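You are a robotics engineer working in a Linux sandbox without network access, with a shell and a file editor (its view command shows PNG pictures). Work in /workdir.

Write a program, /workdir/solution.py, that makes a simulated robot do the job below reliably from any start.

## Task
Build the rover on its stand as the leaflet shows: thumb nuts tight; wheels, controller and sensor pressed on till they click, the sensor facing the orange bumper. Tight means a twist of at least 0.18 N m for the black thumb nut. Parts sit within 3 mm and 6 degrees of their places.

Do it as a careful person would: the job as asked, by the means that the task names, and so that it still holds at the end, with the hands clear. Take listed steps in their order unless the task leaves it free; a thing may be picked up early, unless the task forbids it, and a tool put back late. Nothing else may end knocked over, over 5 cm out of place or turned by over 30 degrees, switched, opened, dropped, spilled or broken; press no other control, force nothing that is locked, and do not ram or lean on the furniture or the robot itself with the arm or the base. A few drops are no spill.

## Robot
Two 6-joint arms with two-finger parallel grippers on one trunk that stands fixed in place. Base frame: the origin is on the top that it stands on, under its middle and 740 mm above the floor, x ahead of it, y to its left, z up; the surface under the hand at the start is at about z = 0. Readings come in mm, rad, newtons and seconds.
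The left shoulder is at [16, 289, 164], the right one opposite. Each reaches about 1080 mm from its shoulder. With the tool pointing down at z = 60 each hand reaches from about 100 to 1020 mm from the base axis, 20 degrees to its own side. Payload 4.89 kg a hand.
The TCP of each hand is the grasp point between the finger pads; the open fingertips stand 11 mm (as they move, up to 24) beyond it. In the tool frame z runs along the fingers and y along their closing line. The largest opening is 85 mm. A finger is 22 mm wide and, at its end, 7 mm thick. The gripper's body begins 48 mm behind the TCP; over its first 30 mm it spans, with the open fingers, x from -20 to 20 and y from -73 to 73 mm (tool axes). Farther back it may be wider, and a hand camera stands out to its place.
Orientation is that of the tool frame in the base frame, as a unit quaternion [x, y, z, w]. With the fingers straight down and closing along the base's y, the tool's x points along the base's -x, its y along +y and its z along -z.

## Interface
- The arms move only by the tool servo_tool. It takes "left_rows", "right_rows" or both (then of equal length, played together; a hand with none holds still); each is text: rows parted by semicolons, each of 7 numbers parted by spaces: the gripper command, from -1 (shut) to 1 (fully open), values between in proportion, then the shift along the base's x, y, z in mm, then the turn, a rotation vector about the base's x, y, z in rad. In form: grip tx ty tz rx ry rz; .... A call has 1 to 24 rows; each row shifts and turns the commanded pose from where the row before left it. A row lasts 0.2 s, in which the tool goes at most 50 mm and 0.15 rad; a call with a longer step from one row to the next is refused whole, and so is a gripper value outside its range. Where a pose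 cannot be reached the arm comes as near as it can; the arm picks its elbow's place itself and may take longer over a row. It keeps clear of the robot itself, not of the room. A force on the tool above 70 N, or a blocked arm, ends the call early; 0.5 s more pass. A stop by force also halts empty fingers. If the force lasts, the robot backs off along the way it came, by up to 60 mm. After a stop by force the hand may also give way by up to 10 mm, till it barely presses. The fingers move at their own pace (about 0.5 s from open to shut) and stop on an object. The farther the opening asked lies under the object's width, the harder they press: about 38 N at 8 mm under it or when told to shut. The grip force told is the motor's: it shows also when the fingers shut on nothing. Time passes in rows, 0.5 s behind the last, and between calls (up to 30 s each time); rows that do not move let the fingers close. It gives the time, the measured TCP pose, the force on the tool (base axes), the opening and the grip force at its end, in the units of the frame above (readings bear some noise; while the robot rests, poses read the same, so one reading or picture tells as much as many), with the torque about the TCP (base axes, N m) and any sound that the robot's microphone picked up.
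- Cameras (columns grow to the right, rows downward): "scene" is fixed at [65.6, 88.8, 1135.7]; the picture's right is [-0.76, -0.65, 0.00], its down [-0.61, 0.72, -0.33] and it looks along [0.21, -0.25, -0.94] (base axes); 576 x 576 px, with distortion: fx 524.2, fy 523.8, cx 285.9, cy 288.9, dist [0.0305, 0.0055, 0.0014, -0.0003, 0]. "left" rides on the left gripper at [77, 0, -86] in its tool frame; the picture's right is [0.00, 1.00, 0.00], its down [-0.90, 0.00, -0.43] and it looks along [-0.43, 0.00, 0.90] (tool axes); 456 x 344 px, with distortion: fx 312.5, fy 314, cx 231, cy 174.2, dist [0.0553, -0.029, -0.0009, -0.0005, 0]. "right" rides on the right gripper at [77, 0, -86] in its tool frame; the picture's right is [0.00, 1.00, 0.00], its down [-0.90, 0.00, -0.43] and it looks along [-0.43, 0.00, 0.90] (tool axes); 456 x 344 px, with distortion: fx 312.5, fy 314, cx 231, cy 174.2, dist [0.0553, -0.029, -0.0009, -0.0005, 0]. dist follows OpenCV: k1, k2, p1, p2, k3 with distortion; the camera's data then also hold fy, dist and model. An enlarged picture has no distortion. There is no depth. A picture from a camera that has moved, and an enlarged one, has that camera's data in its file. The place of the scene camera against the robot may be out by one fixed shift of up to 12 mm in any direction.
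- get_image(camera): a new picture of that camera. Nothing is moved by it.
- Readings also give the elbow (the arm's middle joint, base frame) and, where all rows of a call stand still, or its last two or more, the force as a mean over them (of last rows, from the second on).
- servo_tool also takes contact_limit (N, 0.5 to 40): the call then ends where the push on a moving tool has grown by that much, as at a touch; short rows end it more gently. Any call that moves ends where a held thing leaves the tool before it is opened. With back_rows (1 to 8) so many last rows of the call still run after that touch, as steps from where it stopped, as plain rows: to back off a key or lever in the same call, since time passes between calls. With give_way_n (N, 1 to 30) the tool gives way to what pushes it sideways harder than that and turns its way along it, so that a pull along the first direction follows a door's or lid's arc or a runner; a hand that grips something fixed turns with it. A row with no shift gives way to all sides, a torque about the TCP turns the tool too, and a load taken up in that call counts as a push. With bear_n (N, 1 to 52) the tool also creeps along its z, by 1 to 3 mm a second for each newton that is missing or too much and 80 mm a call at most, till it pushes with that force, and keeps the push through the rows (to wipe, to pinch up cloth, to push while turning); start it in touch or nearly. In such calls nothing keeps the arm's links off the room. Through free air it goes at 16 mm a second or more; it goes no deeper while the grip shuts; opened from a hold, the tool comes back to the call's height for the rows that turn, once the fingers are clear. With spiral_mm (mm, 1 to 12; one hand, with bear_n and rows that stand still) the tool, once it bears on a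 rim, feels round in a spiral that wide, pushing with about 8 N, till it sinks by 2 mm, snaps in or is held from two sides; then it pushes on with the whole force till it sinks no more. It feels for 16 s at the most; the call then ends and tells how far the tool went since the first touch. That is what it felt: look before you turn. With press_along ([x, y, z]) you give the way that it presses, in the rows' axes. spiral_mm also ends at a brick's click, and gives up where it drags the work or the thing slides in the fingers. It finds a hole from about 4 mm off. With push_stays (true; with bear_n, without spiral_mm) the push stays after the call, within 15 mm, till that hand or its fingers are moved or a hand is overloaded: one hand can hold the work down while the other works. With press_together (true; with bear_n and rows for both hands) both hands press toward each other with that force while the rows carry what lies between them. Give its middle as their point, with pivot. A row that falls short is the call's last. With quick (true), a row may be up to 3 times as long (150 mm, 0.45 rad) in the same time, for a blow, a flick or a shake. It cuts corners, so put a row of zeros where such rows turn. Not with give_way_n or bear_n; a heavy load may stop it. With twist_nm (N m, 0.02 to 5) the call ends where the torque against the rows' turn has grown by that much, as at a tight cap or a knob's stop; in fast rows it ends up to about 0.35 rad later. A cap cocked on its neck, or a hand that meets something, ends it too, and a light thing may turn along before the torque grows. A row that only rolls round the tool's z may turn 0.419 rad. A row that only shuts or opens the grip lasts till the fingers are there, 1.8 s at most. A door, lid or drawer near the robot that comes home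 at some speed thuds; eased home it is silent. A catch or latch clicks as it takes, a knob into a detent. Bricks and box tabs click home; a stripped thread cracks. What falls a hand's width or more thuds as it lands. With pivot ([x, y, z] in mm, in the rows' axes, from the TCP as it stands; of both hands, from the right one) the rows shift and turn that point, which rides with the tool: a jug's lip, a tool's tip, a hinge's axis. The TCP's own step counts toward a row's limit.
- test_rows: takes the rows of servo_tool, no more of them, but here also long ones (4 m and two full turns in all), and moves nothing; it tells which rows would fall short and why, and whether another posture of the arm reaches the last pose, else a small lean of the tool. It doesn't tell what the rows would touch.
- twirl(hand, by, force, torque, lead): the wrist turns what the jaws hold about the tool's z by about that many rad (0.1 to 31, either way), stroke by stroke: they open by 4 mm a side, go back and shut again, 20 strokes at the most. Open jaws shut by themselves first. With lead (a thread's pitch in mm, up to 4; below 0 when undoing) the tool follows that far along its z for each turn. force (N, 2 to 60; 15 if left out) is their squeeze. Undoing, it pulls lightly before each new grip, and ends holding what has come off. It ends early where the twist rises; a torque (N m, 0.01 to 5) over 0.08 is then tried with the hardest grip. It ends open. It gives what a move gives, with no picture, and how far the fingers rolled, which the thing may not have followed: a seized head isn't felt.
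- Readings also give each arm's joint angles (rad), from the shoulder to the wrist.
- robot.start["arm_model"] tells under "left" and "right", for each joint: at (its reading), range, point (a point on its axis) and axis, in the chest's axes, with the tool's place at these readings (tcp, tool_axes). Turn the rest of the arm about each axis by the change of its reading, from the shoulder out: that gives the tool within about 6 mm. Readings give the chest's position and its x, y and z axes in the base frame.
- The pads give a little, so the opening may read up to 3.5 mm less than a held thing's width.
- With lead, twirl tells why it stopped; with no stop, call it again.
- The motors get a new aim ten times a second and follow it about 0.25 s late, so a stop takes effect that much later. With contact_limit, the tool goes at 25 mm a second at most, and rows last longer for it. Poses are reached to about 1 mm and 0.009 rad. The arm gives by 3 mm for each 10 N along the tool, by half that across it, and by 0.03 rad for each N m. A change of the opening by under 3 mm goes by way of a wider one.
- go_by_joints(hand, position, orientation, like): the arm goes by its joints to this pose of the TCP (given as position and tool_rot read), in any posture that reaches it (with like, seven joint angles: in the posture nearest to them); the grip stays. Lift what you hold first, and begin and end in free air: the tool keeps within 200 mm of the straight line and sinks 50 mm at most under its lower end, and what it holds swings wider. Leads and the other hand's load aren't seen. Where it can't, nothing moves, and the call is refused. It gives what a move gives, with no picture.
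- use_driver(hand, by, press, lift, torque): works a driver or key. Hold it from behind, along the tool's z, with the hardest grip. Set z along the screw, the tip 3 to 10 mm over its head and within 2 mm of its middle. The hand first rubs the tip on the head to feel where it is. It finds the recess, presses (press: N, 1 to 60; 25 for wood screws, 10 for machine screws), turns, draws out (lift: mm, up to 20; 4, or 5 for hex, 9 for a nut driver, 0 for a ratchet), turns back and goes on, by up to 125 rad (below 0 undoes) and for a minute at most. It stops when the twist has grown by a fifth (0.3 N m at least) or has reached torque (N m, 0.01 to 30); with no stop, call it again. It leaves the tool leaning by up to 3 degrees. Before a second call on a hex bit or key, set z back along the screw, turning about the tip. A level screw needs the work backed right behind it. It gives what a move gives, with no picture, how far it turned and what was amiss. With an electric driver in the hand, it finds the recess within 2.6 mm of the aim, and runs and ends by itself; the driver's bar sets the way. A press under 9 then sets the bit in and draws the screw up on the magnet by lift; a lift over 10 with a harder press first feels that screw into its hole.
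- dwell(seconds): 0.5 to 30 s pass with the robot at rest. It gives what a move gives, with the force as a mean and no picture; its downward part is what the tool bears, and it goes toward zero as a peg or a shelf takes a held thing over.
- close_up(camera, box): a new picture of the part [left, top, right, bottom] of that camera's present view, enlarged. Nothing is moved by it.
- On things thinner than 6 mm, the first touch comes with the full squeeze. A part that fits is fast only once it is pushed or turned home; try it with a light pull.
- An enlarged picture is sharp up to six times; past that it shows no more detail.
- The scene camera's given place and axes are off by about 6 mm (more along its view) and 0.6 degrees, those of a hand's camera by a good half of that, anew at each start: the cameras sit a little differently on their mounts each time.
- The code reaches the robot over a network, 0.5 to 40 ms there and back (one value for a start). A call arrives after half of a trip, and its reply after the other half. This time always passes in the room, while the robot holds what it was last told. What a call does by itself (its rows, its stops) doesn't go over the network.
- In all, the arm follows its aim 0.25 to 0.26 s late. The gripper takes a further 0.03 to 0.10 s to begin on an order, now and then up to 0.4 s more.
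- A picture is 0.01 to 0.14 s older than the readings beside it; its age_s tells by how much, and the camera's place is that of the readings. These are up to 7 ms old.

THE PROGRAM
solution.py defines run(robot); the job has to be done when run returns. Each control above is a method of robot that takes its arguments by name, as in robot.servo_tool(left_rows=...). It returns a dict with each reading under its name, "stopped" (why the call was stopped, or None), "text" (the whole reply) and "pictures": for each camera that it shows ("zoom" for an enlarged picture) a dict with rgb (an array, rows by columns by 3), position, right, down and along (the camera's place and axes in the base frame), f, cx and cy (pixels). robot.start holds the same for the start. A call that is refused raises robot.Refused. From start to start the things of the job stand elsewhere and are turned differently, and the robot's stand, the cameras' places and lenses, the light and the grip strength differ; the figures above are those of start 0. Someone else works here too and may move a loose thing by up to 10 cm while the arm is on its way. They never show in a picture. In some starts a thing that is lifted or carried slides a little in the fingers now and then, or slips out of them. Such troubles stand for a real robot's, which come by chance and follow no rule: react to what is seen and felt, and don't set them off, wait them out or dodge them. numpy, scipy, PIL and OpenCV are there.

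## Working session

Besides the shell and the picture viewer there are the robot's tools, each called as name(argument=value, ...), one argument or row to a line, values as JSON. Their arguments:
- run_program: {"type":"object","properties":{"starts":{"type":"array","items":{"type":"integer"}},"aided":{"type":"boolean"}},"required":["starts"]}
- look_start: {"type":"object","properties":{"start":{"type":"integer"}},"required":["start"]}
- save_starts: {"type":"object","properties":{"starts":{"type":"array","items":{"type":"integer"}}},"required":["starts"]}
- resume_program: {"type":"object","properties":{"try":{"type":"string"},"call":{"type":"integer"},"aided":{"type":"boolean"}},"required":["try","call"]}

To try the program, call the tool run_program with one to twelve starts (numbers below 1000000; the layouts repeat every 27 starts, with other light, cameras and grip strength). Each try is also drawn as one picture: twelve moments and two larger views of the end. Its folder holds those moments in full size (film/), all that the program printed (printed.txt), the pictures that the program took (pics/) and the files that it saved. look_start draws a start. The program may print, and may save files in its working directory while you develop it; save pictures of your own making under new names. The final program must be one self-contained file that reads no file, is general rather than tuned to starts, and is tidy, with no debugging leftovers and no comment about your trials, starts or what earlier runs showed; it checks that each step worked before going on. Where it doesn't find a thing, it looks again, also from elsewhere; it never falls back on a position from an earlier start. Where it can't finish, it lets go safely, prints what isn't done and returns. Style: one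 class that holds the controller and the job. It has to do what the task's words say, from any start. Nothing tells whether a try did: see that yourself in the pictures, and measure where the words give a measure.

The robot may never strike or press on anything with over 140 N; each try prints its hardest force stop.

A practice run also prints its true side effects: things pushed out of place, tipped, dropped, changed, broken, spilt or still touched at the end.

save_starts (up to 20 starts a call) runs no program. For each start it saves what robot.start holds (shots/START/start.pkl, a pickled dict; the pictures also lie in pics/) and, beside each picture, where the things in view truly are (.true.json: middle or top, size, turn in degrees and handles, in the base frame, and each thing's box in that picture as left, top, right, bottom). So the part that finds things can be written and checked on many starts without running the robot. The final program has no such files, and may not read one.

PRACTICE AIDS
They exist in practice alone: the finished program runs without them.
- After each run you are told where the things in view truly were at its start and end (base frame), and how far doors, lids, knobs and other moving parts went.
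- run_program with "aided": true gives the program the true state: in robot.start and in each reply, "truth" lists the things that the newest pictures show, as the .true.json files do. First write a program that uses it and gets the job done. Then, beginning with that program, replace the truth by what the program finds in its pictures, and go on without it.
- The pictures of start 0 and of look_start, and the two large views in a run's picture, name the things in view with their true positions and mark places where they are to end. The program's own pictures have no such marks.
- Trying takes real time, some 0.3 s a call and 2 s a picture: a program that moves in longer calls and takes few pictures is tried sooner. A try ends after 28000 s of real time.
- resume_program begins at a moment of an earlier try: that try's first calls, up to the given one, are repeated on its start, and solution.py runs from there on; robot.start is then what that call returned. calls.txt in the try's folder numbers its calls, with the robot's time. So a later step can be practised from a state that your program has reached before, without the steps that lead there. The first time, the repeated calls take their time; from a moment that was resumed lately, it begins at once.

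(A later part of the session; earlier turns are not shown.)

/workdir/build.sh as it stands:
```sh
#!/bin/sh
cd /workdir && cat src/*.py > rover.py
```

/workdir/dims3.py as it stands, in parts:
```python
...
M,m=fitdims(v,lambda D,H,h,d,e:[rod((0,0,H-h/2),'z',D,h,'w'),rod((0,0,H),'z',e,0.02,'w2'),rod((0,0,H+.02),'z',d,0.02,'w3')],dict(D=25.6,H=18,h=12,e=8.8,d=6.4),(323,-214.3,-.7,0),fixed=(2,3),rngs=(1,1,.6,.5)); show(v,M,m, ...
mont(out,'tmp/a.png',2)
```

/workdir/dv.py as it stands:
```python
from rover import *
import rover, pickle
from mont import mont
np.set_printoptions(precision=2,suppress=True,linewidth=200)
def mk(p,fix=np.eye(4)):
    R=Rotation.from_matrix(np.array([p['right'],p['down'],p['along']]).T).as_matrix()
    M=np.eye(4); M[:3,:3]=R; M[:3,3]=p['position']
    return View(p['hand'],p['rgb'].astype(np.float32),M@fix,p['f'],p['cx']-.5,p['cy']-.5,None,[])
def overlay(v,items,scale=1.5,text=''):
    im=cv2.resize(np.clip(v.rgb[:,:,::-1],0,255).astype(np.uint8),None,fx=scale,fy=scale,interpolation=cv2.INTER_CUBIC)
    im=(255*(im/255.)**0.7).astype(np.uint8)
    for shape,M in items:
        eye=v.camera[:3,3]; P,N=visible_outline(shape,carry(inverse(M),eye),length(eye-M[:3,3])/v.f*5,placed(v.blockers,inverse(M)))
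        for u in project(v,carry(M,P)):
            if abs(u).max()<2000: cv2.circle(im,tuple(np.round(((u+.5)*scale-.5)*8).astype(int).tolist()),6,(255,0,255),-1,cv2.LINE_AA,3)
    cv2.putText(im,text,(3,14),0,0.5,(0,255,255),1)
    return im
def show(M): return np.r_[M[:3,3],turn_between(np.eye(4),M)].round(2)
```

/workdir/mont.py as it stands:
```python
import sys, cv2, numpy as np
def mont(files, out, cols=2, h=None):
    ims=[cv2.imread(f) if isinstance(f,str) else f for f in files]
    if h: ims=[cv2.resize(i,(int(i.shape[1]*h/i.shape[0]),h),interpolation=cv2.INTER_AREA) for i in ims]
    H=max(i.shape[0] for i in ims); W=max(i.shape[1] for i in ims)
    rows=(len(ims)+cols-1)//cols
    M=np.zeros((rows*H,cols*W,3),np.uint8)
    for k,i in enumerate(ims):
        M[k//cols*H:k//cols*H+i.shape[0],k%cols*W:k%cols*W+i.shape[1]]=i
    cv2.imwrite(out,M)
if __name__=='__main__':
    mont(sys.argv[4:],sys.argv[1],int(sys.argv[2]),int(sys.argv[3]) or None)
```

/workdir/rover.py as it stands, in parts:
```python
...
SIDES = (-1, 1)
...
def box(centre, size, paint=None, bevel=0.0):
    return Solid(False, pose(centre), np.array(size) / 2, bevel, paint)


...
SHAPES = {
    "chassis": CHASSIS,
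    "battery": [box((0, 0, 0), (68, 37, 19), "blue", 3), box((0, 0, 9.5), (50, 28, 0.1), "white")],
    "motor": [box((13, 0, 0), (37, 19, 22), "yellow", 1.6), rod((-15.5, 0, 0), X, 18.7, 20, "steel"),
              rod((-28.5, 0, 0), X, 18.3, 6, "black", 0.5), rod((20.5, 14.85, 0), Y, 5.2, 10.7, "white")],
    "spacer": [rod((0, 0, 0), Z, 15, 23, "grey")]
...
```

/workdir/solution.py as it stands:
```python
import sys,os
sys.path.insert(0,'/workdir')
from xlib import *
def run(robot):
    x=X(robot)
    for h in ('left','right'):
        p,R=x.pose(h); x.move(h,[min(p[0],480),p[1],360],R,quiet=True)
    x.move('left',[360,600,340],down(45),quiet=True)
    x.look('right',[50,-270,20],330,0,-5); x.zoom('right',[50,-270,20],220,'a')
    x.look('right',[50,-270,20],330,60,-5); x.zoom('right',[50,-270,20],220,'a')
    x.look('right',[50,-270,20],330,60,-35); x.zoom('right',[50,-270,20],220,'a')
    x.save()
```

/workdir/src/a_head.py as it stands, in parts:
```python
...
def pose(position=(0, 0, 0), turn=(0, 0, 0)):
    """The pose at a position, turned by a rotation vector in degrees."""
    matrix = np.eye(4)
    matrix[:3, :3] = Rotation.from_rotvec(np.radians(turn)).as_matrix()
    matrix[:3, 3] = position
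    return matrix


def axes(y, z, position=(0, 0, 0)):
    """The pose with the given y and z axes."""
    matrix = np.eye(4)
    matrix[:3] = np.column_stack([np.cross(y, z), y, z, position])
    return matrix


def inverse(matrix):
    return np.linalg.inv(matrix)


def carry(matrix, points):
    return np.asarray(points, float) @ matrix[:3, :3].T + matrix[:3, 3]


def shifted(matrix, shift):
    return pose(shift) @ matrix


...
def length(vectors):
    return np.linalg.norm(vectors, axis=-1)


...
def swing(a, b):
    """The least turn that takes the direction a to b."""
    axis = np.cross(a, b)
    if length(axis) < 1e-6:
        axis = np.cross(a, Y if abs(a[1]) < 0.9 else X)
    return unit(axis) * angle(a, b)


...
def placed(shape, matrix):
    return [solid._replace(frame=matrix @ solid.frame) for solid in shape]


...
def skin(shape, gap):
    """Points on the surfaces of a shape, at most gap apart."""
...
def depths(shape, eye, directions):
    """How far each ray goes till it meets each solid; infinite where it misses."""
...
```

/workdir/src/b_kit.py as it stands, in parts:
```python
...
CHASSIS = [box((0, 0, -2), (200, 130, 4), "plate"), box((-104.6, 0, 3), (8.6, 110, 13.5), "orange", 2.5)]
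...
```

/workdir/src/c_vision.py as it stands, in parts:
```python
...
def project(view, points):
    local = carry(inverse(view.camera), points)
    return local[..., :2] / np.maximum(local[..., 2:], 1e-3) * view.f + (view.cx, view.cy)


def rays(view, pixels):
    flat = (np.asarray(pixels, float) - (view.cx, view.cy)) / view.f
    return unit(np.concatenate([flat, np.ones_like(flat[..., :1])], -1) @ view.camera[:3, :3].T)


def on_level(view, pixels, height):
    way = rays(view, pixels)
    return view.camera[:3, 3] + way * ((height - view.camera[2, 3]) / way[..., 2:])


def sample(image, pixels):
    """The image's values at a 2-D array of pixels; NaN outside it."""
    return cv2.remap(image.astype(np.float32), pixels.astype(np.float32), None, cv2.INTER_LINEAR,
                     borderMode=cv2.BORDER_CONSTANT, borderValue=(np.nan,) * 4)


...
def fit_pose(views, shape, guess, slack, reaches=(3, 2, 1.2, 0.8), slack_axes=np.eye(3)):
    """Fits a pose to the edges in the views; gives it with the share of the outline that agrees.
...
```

```bash
cd /workdir && cat > t2.py <<'E'
from dv import *
import json,glob,collections
cals=pickle.load(open('tmp/cals.pkl','rb'))
K={'motor':'motor','battery':'battery','deck':'deck','spacer':'spacer','wheel':'wheel','nut':'nut','controller':'controller','sensor':'sensor'}
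H={'motor':11,'battery':9.5,'deck':2,'spacer':11.5,'wheel':34,'nut':9,'controller':8.5,'sensor':14}
col=collections.defaultdict(list); rng=np.random.default_rng(0)
def bal(v):
    w=v.rgb; m=(w[...,1]>1.08*w[...,0])&(w[...,1]>1.1*w[...,2]); return v._replace(rgb=w*(np.array([90,108,78])/np.median(w[m],0)).astype(np.float32)),m
def collect(v,kind,M):
    uv=np.stack(np.meshgrid(np.arange(456),np.arange(347)),-1); c=project(v,skin(placed(SHAPES[kind],M),30)); lo=np.maximum(c.min(0).astype(int)-3,0); hi=np.minimum(c.max(0).astype(int)+3,(456,347))
    uv=uv[lo[1]:hi[1],lo[0]:hi[0]]
    if uv.size==0: return
    D=depths(placed(SHAPES[kind],M),v.camera[:3,3],rays(v,uv.reshape(-1,2))); L=np.where(np.isfinite(D.min(0)),D.argmin(0),-1).reshape(uv.shape[:2])
    for i,s in enumerate(SHAPES[kind]):
        m=ndimage.binary_erosion(L==i); px=v.rgb[lo[1]:hi[1],lo[0]:hi[0]][m]
        if len(px)>3: col[kind,i if kind not in('chassis',) else s.paint,s.paint].append(px[rng.integers(len(px),size=60)])
for st in (3,6,7,8,10,11):
    S=pickle.load(open(f'runs/010_start{st}/shots.pkl','rb')); seen={}
    for f in sorted(glob.glob(f'shots/{st}/pics/*.true.json')):
        for t in json.load(open(f))['things']: seen[(t['name'],tuple(t['centre']))]=t
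    V=[]
    for p in S:
        if p['tag']=='survey': full=mk(p); w=full.rgb; m=bal(full)[1]; gain=(np.array([90,108,78])/np.median(w[m],0)).astype(np.float32)
        if p['tag']=='tile':
            v=mk(p,cals[st,p['hand']][0]); v,m=bal(v); V.append(v); px=v.rgb[:200][m[:200]]; col['mat',0,0].append(px[rng.integers(len(px),size=60)])
        if p['tag']=='cal': v=bal(mk(p,cals[st,p['hand']][0]))[0]; collect(v,'chassis',cals[st,p['hand']][1])
    for t in seen.values():
        kind=[k for k in K if k in t['name']]
        if not kind: continue
        kind=kind[0]; c=np.array([*t['centre'][:2],H[kind]])
        for v in V:
            u=project(v,c)
            if not(50<u[0]<400 and 50<u[1]<240): continue
            best=(0,None)
            for dy in ((0,) if kind in('nut','spacer') else (0,90,180,270)):
                for R in {'motor':[(0,0,0),(180,0,0)],'wheel':[(90,0,0)]}.get(kind,[(0,0,0)]):
                    G=pose(c,(0,0,t['yaw']+dy))@pose(turn=R)
                    if kind=='motor': G=G@pose((0,-5,0))
                    M,a=fit_pose([v],SHAPES[kind],G,(5,5,.3,.3,.3,3),(3,2,1.2))
                    if a>best[0]: best=a,M
            if best[0]>0.6: collect(v,kind,best[1])
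pickle.dump(dict(col),open('tmp/col.pkl','wb'))
for k in sorted(col,key=str):
    a=np.concatenate(col[k]); f=np.log(a+8); F=np.c_[f[:,0]-f[:,1],f[:,2]-f[:,1],f.mean(1)]; q=np.percentile(F,[5,50,95],axis=0)
    print(k,len(col[k]),np.median(a,0).round(),'a',q[:,0],'b',q[:,1],'l',q[:,2])
E
python3 t2.py
```

```text
('battery', 0, 'blue') 7 [ 34.  63. 103.] a [-0.62 -0.47 -0.15] b [0.2  0.42 0.49] l [3.66 4.23 4.79]
('battery', 1, 'white') 7 [185. 168. 148.] a [0.07 0.1  0.17] b [-0.26 -0.14 -0.1 ] l [4.25 5.16 5.37]
('chassis', 'copper', 'copper') 427 [144. 103.  69.] a [0.1  0.29 0.35] b [-0.45 -0.36 -0.27] l [3.73 4.69 5.38]
('chassis', 'orange', 'orange') 58 [171.  95.  26.] a [0.38 0.54 0.68] b [-1.51 -1.03 -0.48] l [3.05 4.45 4.82]
('chassis', 'plate', 'plate') 60 [44. 40. 35.] a [0.04 0.09 0.13] b [-0.17 -0.11 -0.07] l [3.22 3.86 4.43]
('chassis', 'steel', 'steel') 231 [75. 69. 59.] a [0.01 0.07 0.13] b [-0.23 -0.13 -0.06] l [3.8  4.32 5.39]
('chassis', None, None) 1412 [62. 58. 51.] a [0.02 0.07 0.13] b [-0.22 -0.1  -0.07] l [2.99 4.18 4.73]
('deck', 1, 'wood') 2 [193. 141.  83.] a [0.28 0.3  0.32] b [-0.51 -0.49 -0.47] l [4.67 4.94 5.07]
('deck', 10, 'black') 2 [28. 18.  9.] a [0.21 0.33 0.47] b [-0.88 -0.46 -0.26] l [2.77 3.21 4.22]
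('deck', 11, 'black') 2 [29. 20.  9.] a [0.22 0.31 0.46] b [-0.95 -0.44 -0.29] l [2.89 3.25 4.31]
('deck', 12, 'black') 2 [38. 26. 12.] a [0.21 0.34 0.51] b [-0.72 -0.5  -0.31] l [2.69 3.46 4.01]
('deck', 13, 'black') 2 [36. 22. 12.] a [0.26 0.34 0.58] b [-0.81 -0.51 -0.28] l [2.78 3.39 3.63]
('deck', 2, 'black') 2 [38. 30. 20.] a [0.1  0.21 0.34] b [-0.56 -0.28 -0.1 ] l [3.31 3.6  3.96]
('deck', 3, 'grey') 2 [126. 115. 104.] a [0.06 0.09 0.1 ] b [-0.11 -0.09 -0.07] l [4.28 4.81 4.92]
('deck', 4, 'hole') 2 [69. 70. 49.] a [-0.12 -0.02  0.22] b [-0.64 -0.34 -0.27] l [3.91 4.25 4.41]
('deck', 5, 'hole') 1 [71. 75. 52.] a [-0.12 -0.    0.31] b [-0.73 -0.35 -0.28] l [3.84 4.29 4.43]
('deck', 6, 'hole') 1 [64. 66. 42.] a [-0.13  0.02  0.41] b [-1.01 -0.39 -0.25] l [2.97 4.17 4.26]
('deck', 8, 'black') 2 [45. 28. 12.] a [0.26 0.35 0.47] b [-0.88 -0.55 -0.37] l [2.71 3.5  4.27]
('deck', 9, 'black') 2 [32. 21.  8.] a [0.2  0.35 0.55] b [-0.88 -0.55 -0.3 ] l [2.73 3.27 3.88]
('mat', 0, 0) 144 [ 91. 109.  79.] a [-0.19 -0.17 -0.13] b [-0.32 -0.3  -0.27] l [4.22 4.6  4.74]
('motor', 0, 'yellow') 41 [177. 135.  36.] a [0.09 0.25 0.29] b [-1.58 -1.13 -0.78] l [3.64 4.65 4.86]
('motor', 1, 'steel') 41 [69. 67. 51.] a [-0.14  0.05  0.12] b [-0.33 -0.18 -0.07] l [3.93 4.23 5.43]
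('motor', 2, 'black') 41 [20. 19. 13.] a [-0.18  0.06  0.2 ] b [-0.51 -0.23 -0.1 ] l [2.62 3.23 4.09]
('motor', 3, 'white') 41 [161. 148. 122.] a [0.04 0.08 0.21] b [-0.6  -0.18 -0.16] l [4.25 5.02 5.18]
('nut', 0, 'black') 19 [31. 28. 23.] a [-0.14  0.09  0.17] b [-0.45 -0.14 -0.09] l [3.15 3.56 3.93]
('nut', 2, 'brass') 12 [155. 116.  56.] a [0.01 0.24 0.28] b [-0.74 -0.63 -0.47] l [4.31 4.69 5.29]
('nut', 3, 'hole') 19 [16.  6.  0.] a [0.19 0.52 0.92] b [-1.58 -0.49  0.  ] l [2.32 2.63 3.46]
('spacer', 0, 'grey') 39 [71. 70. 52.] a [-0.08  0.02  0.08] b [-0.34 -0.25 -0.17] l [3.84 4.27 4.72]
('spacer', 3, 'white') 39 [187. 172. 146.] a [0.06 0.08 0.11] b [-0.18 -0.16 -0.13] l [4.93 5.17 5.3 ]
('spacer', 4, 'hole') 39 [58. 53. 39.] a [0.04 0.11 0.17] b [-0.35 -0.23 -0.18] l [3.3  4.05 4.46]
('wheel', 0, 'black') 15 [32. 29. 24.] a [0.04 0.09 0.14] b [-0.23 -0.13 -0.09] l [3.16 3.58 3.82]
('wheel', 1, 'red') 14 [79. 29. 16.] a [0.48 0.74 1.31] b [-0.61 -0.45 -0.2 ] l [2.81 3.74 4.22]
('wheel', 2, 'red') 8 [109.  32.  19.] a [0.65 1.07 1.58] b [-0.68 -0.3  -0.12] l [3.23 3.93 4.47]
```

```bash
cd /workdir && cat >> src/b_kit.py <<'E'
# ups: the part's axes that point up as it usually lies. mark: the paint by which it is spotted and
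# the radius of that patch. round: it is the same all round its z axis.
Kind = namedtuple("Kind", "count ups mark radius round")
KINDS = {
    "chassis": Kind(1, [Z], "orange", 10, False),
    "deck": Kind(1, [Z], "wood", 60, False),
    "battery": Kind(1, [Z], "blue", 30, False),
    "motor": Kind(4, [Z, -Z], "yellow", 15, False),
    "sensor": Kind(1, [Z], "teal", 18, False),
    "controller": Kind(1, [Z], "green", 26, False),
    "wheel": Kind(4, [X], "black", 22, True),
    "nut": Kind(4, [Z], "black", 14, True),
    "spacer": Kind(4, [Z], "white", 8, True),
}
SKINS = {kind: skin(shape, 5) for kind, shape in SHAPES.items()}

# Pictures are balanced so that the mat has this colour. A paint is a range of log(red / green),
# of log(blue / green) and of log brightness, and the weight of its evidence.
MAT_COLOUR = np.array([90.0, 108.0, 78.0])
PAINTS = {
    "mat": (-0.24, -0.08, -0.38, -0.22, 3.5, 5.2, 1),
    "plate": (0.02, 0.15, -0.2, -0.04, 3.1, 4.8, 0.5),
    "orange": (0.42, 0.8, -1.8, -0.6, 3.6, 5.2, 2),
    "copper": (0.1, 0.4, -0.5, -0.25, 3.7, 5.5, 1),
    "steel": (-0.1, 0.14, -0.33, -0.04, 3.3, 5.6, 0.5),
    "blue": (-0.9, -0.15, 0.15, 0.7, 3.2, 5.0, 1.5),
    "white": (0.03, 0.17, -0.25, -0.05, 4.7, 5.6, 1.5),
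    "grey": (-0.08, 0.12, -0.34, -0.05, 3.7, 5.2, 0.5),
    "yellow": (0.08, 0.33, -1.8, -0.75, 3.4, 5.2, 1.5),
    "black": (-0.05, 0.25, -0.4, 0.0, 2.0, 3.9, 1),
    "hole": (-0.2, 0.9, -1.5, 0.0, 2.0, 4.4, 0.5),
    "brass": (0.1, 0.32, -0.85, -0.45, 4.0, 5.4, 3),
    "wood": (0.25, 0.38, -0.65, -0.38, 4.2, 5.4, 1),
    "brown": (0.2, 0.6, -1.0, -0.25, 2.5, 4.8, 0.5),
    "red": (0.45, 1.8, -0.7, 0.05, 2.5, 4.8, 1.5),
    "green": (-1.1, -0.3, -0.8, -0.3, 3.0, 4.9, 1.5),
    "teal": (-1.0, -0.35, -0.17, 0.08, 3.2, 5.1, 1.5),
}

E
cat >> src/c_vision.py <<'E'

def tones(rgb):
    logs = np.log(rgb + 8)
    return np.stack([logs[..., 0] - logs[..., 1], logs[..., 2] - logs[..., 1], logs.mean(-1)], -1)


def likeness(tone, paint):
    """How well each pixel fits a paint, from 0 to 1."""
    low, high = np.reshape(PAINTS[paint][:6], (3, 2)).T
    excess = np.maximum(np.maximum(low - tone, tone - high), 0) / (0.06, 0.06, 0.15)
    return np.nan_to_num(np.exp(-(excess ** 2).sum(-1)))


def pixel_grid(columns, rows):
    return np.stack(np.meshgrid(columns, rows), -1).astype(float)


def cover(view, solids, height=np.inf):
    """The mask of the pixels that the solids take up."""
    mask = np.zeros(view.rgb.shape[:2], np.uint8)
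    for solid in solids:
        points = skin([solid], solid.half.max() / 1.5 if solid.round else np.inf if False else 2 * solid.half.max())
        points = points[(points - view.camera[:3, 3]) @ view.camera[:3, 2] > 5]
        if len(points) > 2:
            cv2.fillConvexPoly(mask, cv2.convexHull(project(view, points).clip(-9999, 9999).astype(np.int32)), 1)
    return mask > 0


def spot_marks(view, kind, hidden):
    """The pixels at which a patch of the kind's paint and size stands out, the clearest first."""
    patch = likeness(tones(cv2.blur(view.rgb, (2, 2))), KINDS[kind].mark) * ~hidden
    size = KINDS[kind].radius * view.f / view.camera[2, 3]
    response = cv2.GaussianBlur(patch, (0, 0), 0.7 * size) - cv2.GaussianBlur(patch, (0, 0), 1.4 * size)
    peaks = (response == ndimage.maximum_filter(response, int(3 * size) + 1)) & (response > 0.07)
    return np.argwhere(peaks)[np.argsort(-response[peaks])][:, ::-1]


def resting(kind, up, yaw=0.0, floor=0.0):
    """The pose of a part that lies at the origin with the given axis pointing up."""
    turn = pose(turn=yaw * Z) @ pose(turn=swing(up, Z))
    return shifted(turn, (floor - carry(turn, SKINS[kind])[:, 2].min()) * Z)


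def match(view, kind, pixel, postures, reach):
    """Tries postures of a part within reach (mm) of a pixel against the picture's colours.

    Gives (score, pose) for each of them, the best first; a score of 1 is a full fit.
    """
    shape = [solid for solid in SHAPES[kind] if solid.paint and solid.half[:2].max() > 2.5]
    eye, radius = view.camera[:3, 3], length(SKINS[kind]).max()
    scale = view.f / ((on_level(view, pixel, postures[0][2, 3]) - eye) @ view.camera[:3, 2])
    stride, inner = 1.2 * radius * scale / 20, np.arange(-20, 21)
    margin = int(reach * scale / stride) + 1
    outer = np.arange(-20 - margin, 21 + margin)
    tone = tones(sample(cv2.GaussianBlur(view.rgb, (0, 0), max(0.4, 0.3 * stride)),
                        pixel + stride * pixel_grid(outer, outer)))
    seen = np.isfinite(tone[..., 0])
    seen &= sample(cover(view, view.blockers), pixel + stride * pixel_grid(outer, outer)) < 0.5
    mat = likeness(tone, "mat")
    paints = np.array([solid.paint for solid in shape])
    fits = {paint: likeness(tone, paint) for paint in set(paints)}
    evidence = {paint: (seen * (PAINTS[paint][6] * (2 * fit - 1) - mat * (1 - fit))).astype(np.float32)
                for paint, fit in fits.items()}
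    sight = rays(view, pixel + stride * pixel_grid(inner, inner)).reshape(-1, 3)
    results = []
    for posture in postures:
        met = depths(placed(shape, shifted(posture, on_level(view, pixel, posture[2, 3]) * (1, 1, 0))), eye, sight)
        shown = np.where(np.isfinite(met.min(0)), paints[met.argmin(0)], "").reshape(len(inner), -1)
        total = sum(cv2.matchTemplate(evidence[paint], (shown == paint).astype(np.float32), cv2.TM_CCORR)
                    for paint in evidence)
        full = sum(PAINTS[paint][6] * (shown == paint).sum() for paint in evidence)
        best = np.array(np.unravel_index(total.argmax(), total.shape)[::-1]) - margin
        spot = on_level(view, pixel + stride * best, posture[2, 3])
        results.append((total.max(), total.max() / full, shifted(posture, spot * (1, 1, 0))))
    return [result[1:] for result in sorted(results, key=lambda result: -result[0])]

E
sed -i 's/solid.half.max() \/ 1.5 if solid.round else np.inf if False else 2 \* solid.half.max()/solid.half[0] \/ 1.5 if solid.round else 2 * solid.half.max()/; s/def cover(view, solids, height=np.inf)/def cover(view, solids)/' src/c_vision.py; ./build.sh
cat >> dv.py <<'E'
def gain(v):
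    w=v.rgb; m=(w[...,1]>1.08*w[...,0])&(w[...,1]>1.1*w[...,2]); return (MAT_COLOUR/np.median(w[m],0)).astype(np.float32)
def truth(st):
    import json,glob
    seen={}
    for f in sorted(glob.glob(f'/workdir/shots/{st}/pics/*.true.json')):
        for t in json.load(open(f))['things']: seen[(t['name'],tuple(t['centre']))]=t
    return list(seen.values())
E
cat > t3.py <<'E'
from dv import *
import time,sys
cals=pickle.load(open('tmp/cals.pkl','rb')); ims=[]; t0=time.time()
for st in map(int,sys.argv[1:]):
    S=pickle.load(open(f'runs/010_start{st}/shots.pkl','rb'))
    for i,p in enumerate(S):
        if p['tag']!='survey': continue
        fix,C=cals[st,p['hand']]; v=mk(p,fix); g=gain(v); v=v._replace(rgb=v.rgb*g)
        tiles=[mk(q,fix) for q in S[i+1:i+5]]; tiles=[t._replace(rgb=t.rgb*g) for t in tiles]
        hid=cover(v,placed(CHASSIS,C)); hid[222:,:115]=True; hid[222:,345:]=True
        items=[]; lab=[]
        for kind,K in KINDS.items():
            if kind=='chassis': continue
            P=[resting(kind,u,y,6 if kind=='wheel' else 0) for u in K.ups for y in (range(0,360,15) if not K.round or kind=='wheel' else [0])]
            for px in spot_marks(v,kind,hid)[:8]:
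                s,M=match(v,kind,px,P,max(8,K.radius*0.9))[0]; a=0
                if s>0.1:
                    t=min(tiles,key=lambda t:length(project(t,M[:3,3])-(228,172)))
                    M,a=fit_pose([t],SHAPES[kind],M,(5,5,.3,.3,.3,10),(4,2.5,1.5,1))
                    if a>.5: items.append((SHAPES[kind],M))
                lab.append((px,f'{kind[:2]}{s*10:.0f}/{a*10:.0f}',s>.1))
        im=overlay(v,items,1)
        for px,t,ok in lab: cv2.putText(im,t,(int(px[0])+6,int(px[1])+(14 if ok else 0)),0,0.4,(0,255,255) if ok else (0,0,160),1)
        ims.append(im)
print(time.time()-t0)
mont(ims,'tmp/a.png',3)
E
python3 t3.py 6 11
```

```text
14.472233295440674
```

View /workdir/tmp/a.png

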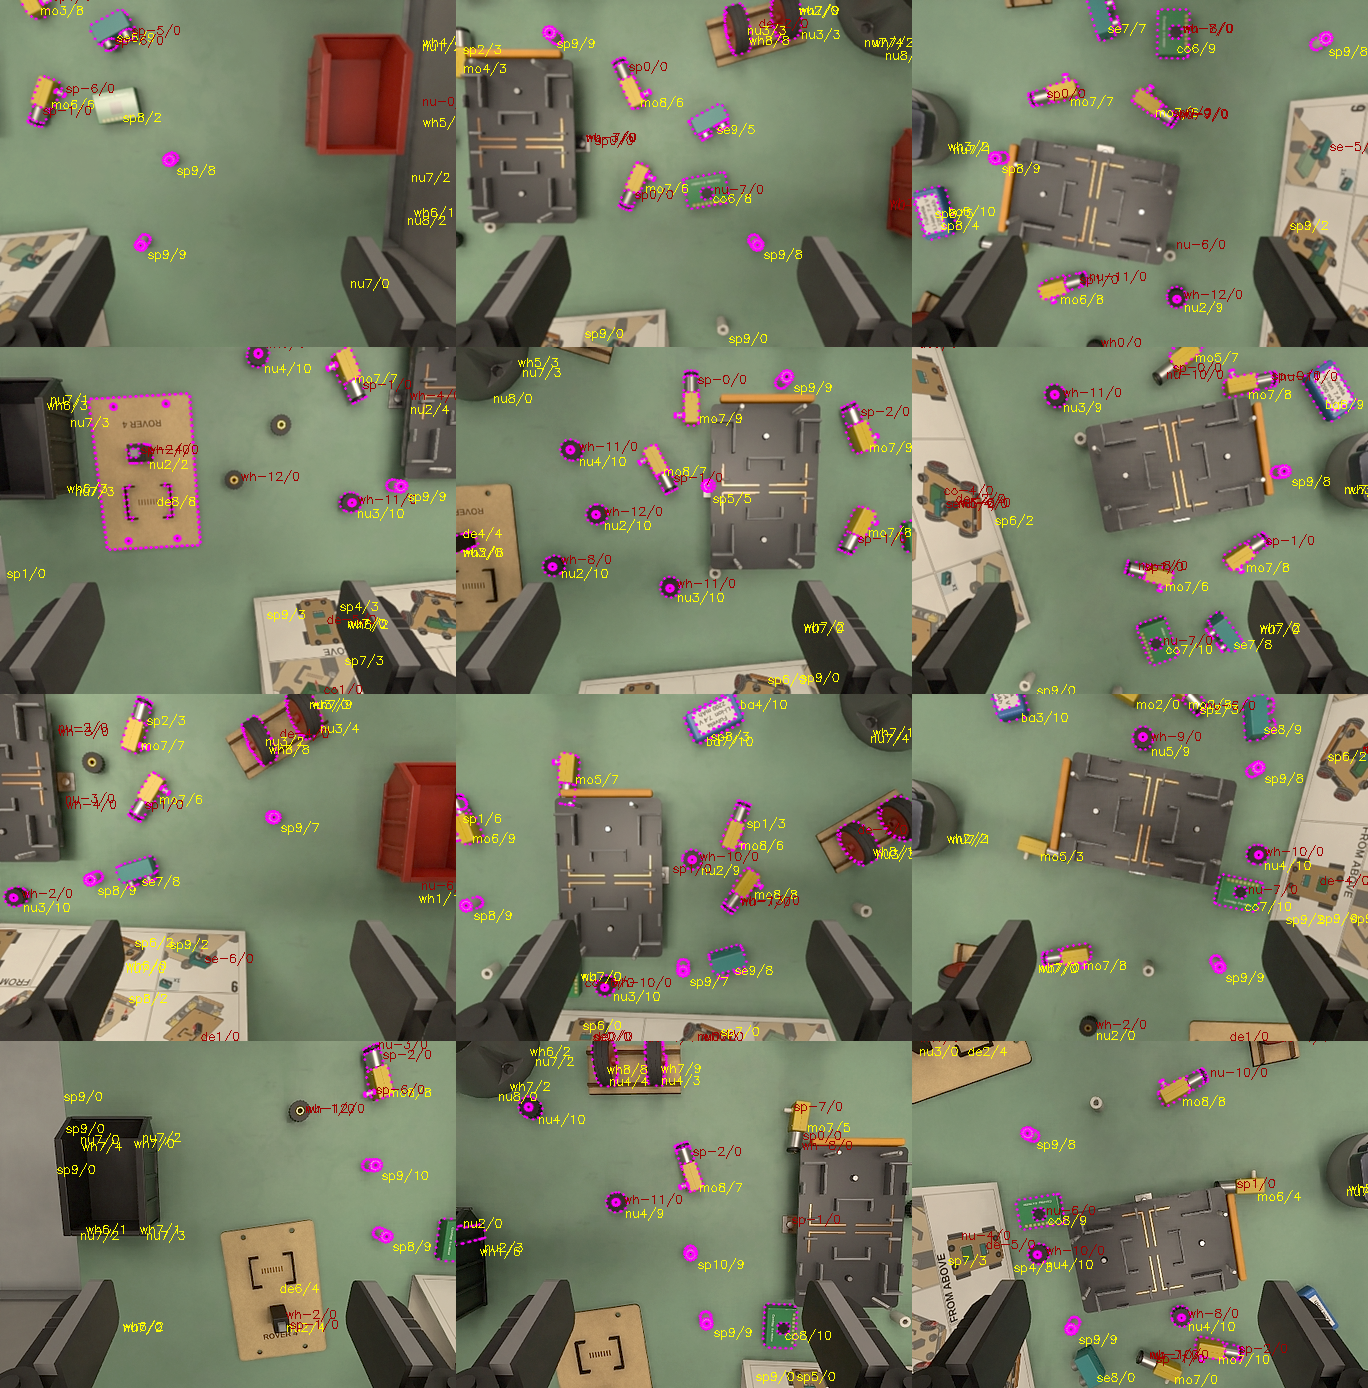

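```bash
cd /workdir && python3 - <<'E'
import pickle
s=pickle.load(open('shots/3/start.pkl','rb'))
print(list(s)); print(str(s['arm_model']['left'])[:700]); print(s['chest position'],s['chest axes'],s['left_tool_rot'],s['left_position']); print({k:v for k,v in s['pictures']['left'].items() if k!='rgb'})
for st in (0,5,9): s=pickle.load(open(f'shots/{st}/start.pkl','rb')); print(s['chest position'],s['left_position'],s['right_position'])
E
grep -h -i "short\|test" runs/00[79]_start1/printed.txt | cut -c1-330 | sed -n '1,3p;20,22p'; grep -h -i -m3 "stopped\|contact" runs/008_start1/printed.txt | cut -c1-500
cat > t4.py <<'E'
from dv import *
def fingertip(opening): return np.interp(opening,(0,20,40,62,85),(24,23.7,22.3,18.4,11))
def hand_shape(opening):
    tip, half = fingertip(opening), opening/2
    shape=[]
    for s in SIDES:
        shape += [box((0,s*(half+4),tip-19),(22,8,38),'a'), box((0,s*(half+7),tip-30),(22,14,16),'a'), box((0,s*(half+16),tip-48),(28,32,22),'a'), box((0,s*36,tip-72),(40,72,28),'a')]
    return shape
S=pickle.load(open('runs/008_start1/shots.pkl','rb')); cal=np.load('tmp/cal1.npy'); fix=pose(cal[:3],np.degrees(cal[3:6]/1000))
MOUNT=axes(np.array([-0.9029,0,-0.4299]),np.array([-0.4299,0,0.9029]),(77,0,-86))
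ims=[]
for i in (0,3,6):
    p=S[i]; v=mk(p,fix); T=mk(p).camera@inverse(MOUNT); o=p['read']['left_opening']
    print(show(T),p['read']['left_position'],p['read']['left_tool_rot'])
    sh=hand_shape(o); im=overlay(v,[],1,str(o)); m=cover(v,placed(sh,T)).astype(np.uint8); cv2.drawContours(im,cv2.findContours(m,0,1)[0],-1,(255,0,255),1); ims.append(im)
mont(ims,'tmp/a.png',3)
E
python3 t4.py
```

```text
['stopped', 'text', 'time_s', 'left_position', 'left_tool_rot', 'left_force', 'left_torque', 'left_opening', 'left_gripper_force', 'left_joint angles', 'left_elbow', 'right_position', 'right_tool_rot', 'right_force', 'right_torque', 'right_opening', 'right_gripper_force', 'right_joint angles', 'right_elbow', 'chest position', 'chest axes', 'pictures', 'arm_model']
{'at': [0.25133, 0.08465, 0.0, 1.47655, 1.56172, 1.57045, 0.2515], 'range': [[-2.96706, 2.96706], [-1.65806, 1.95477], [0.0, 0.0], [0.03491, 2.86234], [-1.15192, 4.76475], [-2.96706, 2.96706], [-3.05433, 3.05433]], 'point': [[60.0, 420.0, 0.0], [25.7, 286.3, 0.0], [25.7, 286.3, 0.0], [93.1, 404.3, 423.5], [472.8, 306.8, 427.3], [441.2, 183.8, 427.3], [538.1, 158.9, 327.3]], 'axis': [[0.0, 0.0, -1.0], [0.2487, 0.9686, 0.0], [0.0, 0.0, 0.0], [0.2487, 0.9686, 0.0], [-0.2487, -0.9686, 0.0], [0.9686, -0.2487, 0.0004], [-0.0004, 0.0004, 1.0]], 'slides': [False, False, False, False, False, False, False], 'tcp': [538.1, 158.8, 185.3], 'tool_axes': [[-1.0, -0.0001, -0.0004], [-0.0001, 1.0, -0.0004], 
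[0.1, 0.0, 163.9] [[1.0, 0.0, 0.0], [0.0, 1.0, 0.0], [0.0, 0.0, 1.0]] [0.0, 1.0, 0.0, 0.0] [538.0, 158.7, 349.2]
{'position': array([461.5, 158. , 435. ]), 'right': array([ 3.0e-04,  1.0e+00, -1.2e-03]), 'down': array([9.024e-01, 3.000e-04, 4.307e-01]), 'along': array([ 0.4307, -0.0012, -0.9024]), 'f': 312.5, 'cx': 231.0, 'cy': 174.2, 'fy': 314.0, 'dist': array([ 0.0553, -0.029 , -0.0009, -0.0005,  0.    ]), 'model': 'radial', 'age_s': 0.045}
[0.2, 0.0, 164.1] [548.9, 116.4, 306.6] [586.5, -379.5, 359.7]
[0.2, -0.1, 164.0] [554.4, 84.7, 310.1] [540.3, -459.2, 283.0]
[0.1, 0.1, 164.0] [469.2, 365.3, 362.4] [542.9, -141.2, 359.7]
touch closed 19.0 stopped in row 15 (left hand): the force on the tool changed by as much as was asked; the commanded pose now lies on the row's line, as far along as the tool got [399.2 259.7  23.9] F [-0.5, -0.5, 0.4] [0.01, -0.04, 0.03] open 0.0 22.8 ["left joints allow a turn about the tool's z of: [3.142, -2.967]", "stopped in row 15 (left hand): the force on the tool changed by as much as was asked; the commanded pose now lies on the row's line, as far along as the tool got"]
touch 40 23.6 stopped in row 12 (left hand): the force on the tool changed by as much as was asked; the commanded pose now lies on the row's line, as far along as the tool got [398.9 259.6  22.3] F [0.5, -1.9, 0.4] [0.01, -0.02, 0.01] open 39.7 0.1 ["left joints allow a turn about the tool's z of: [3.142, -2.967]", "stopped in row 12 (left hand): the force on the tool changed by as much as was asked; the commanded pose now lies on the row's line, as far along as the tool got"]
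touch 62 28.6 stopped in row 14 (left hand): the force on the tool changed by as much as was asked; the commanded pose now lies on the row's line, as far along as the tool got [398.9 259.1  18.4] F [0.8, -1.0, 0.6] [0.02, -0.02, -0.01] open 62.0 0.1 ["left joints allow a turn about the tool's z of: [3.142, -2.967]", "stopped in row 14 (left hand): the force on the tool changed by as much as was asked; the commanded pose now lies on the row's line, as far along as the tool got"]
[ 330.02  200.09  149.23    0.03 -179.95    0.03] [330.5, 200.3, 149.6] [0.0, 1.0, 0.0, 0.0]
[ 330.    200.1   149.12    0.03 -179.94    0.04] [330.4, 200.3, 149.4] [0.0, 1.0, 0.0, 0.0]
[ 329.98  200.09  148.9     0.03 -179.92    0.04] [330.3, 200.3, 149.3] [0.0, 1.0, 0.0, 0.0]
```

View /workdir/tmp/a.png

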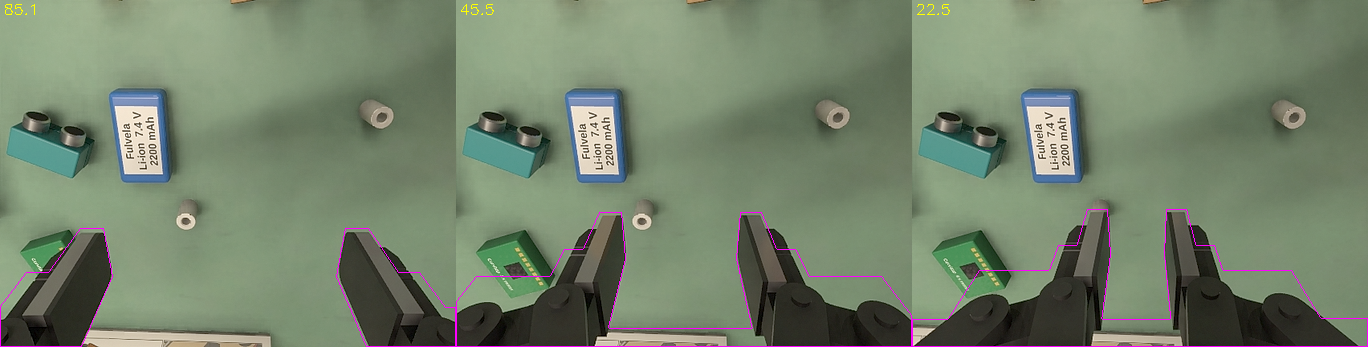

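```bash
cd /workdir && grep -h -i "short" runs/00[2-9]_start1/printed.txt | cut -c1-420 | sed -n '1,2p;9,10p'; grep -h -A3 "test_rows" runs/00[79]_start1/solution.py | head -12; cat > t5.py <<'E'
from dv import *
for st in (0,2,3,6,7,8,10,11):
    S=pickle.load(open(f'runs/010_start{st}/shots.pkl','rb')); o=[]
    for h in ('left','right'):
        A=[]
        for p in S:
            if p['hand']==h and p['tag']!='tile':
                T=np.eye(4); T[:3,:3]=Rotation.from_quat(p['read'][h+'_tool_rot']).as_matrix(); T[:3,3]=p['read'][h+'_position']
                m=inverse(T)@mk(p).camera; A.append(np.r_[m[:3,3],m[:3,2]*1000])
        o+=[np.mean(A,0),np.std(A,0)[:3]]
    print(st,*o,S[0]['f'])
E
python3 t5.py
```

```text
left hand would fall short: row 1 (row 1: the arm would meet the other arm; short by 123.0 mm and 0.0 rad; no clear posture reaches the last pose from here)
left hand would fall short: row 1 (row 1: the arm would meet the robot's body; short by 10.0 mm and 0.0 rad; no clear posture reaches the last pose from here; it does with the tool turned by [-0.192, 0.192, 0.0] rad about the base axes)
0 [  76.34   -0.21  -85.98 -430.13    0.23  902.77] [0.31 0.65 0.23] [  77.33    0.08  -85.65 -429.71    0.49  902.97] [0.48 0.72 0.2 ] 319.0
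2 [  77.22   -0.11  -85.85 -429.97    0.19  902.84] [0.4  0.58 0.24] [  76.31    0.14  -85.96 -430.28    0.24  902.69] [0.4  0.74 0.25] 319.0
3 [  76.48   -0.2   -86.01 -430.93   -0.46  902.38] [0.32 0.52 0.15] [  77.15    0.36  -85.7  -430.17   -0.4   902.75] [0.66 0.66 0.21] 319.0
6 [  76.76   -0.27  -85.93 -430.75   -0.18  902.47] [0.46 0.35 0.17] [  76.81    0.48  -85.92 -429.94    0.38  902.85] [0.51 0.25 0.19] 319.0
7 [  77.15    0.15  -85.81 -430.27    0.99  902.7 ] [0.42 0.57 0.2 ] [  76.33   -0.11  -85.97 -431.23    0.48  902.24] [0.45 0.53 0.19] 319.0
8 [  76.99   -0.41  -85.87 -430.91   -0.62  902.39] [0.58 0.45 0.12] [  76.82    0.67  -85.76 -430.22   -0.17  902.72] [0.74 0.44 0.34] 319.0
10 [  76.51   -0.14  -85.96 -431.11    0.14  902.3 ] [0.27 0.5  0.23] [  77.29    0.07  -85.82 -430.8    -0.78  902.44] [0.47 0.43 0.19] 319.0
11 [  77.2     0.06  -85.7  -429.78    0.4   902.93] [0.37 0.61 0.23] [  76.01    0.03  -85.91 -430.15    0.55  902.76] [0.44 0.91 0.24] 319.0
```

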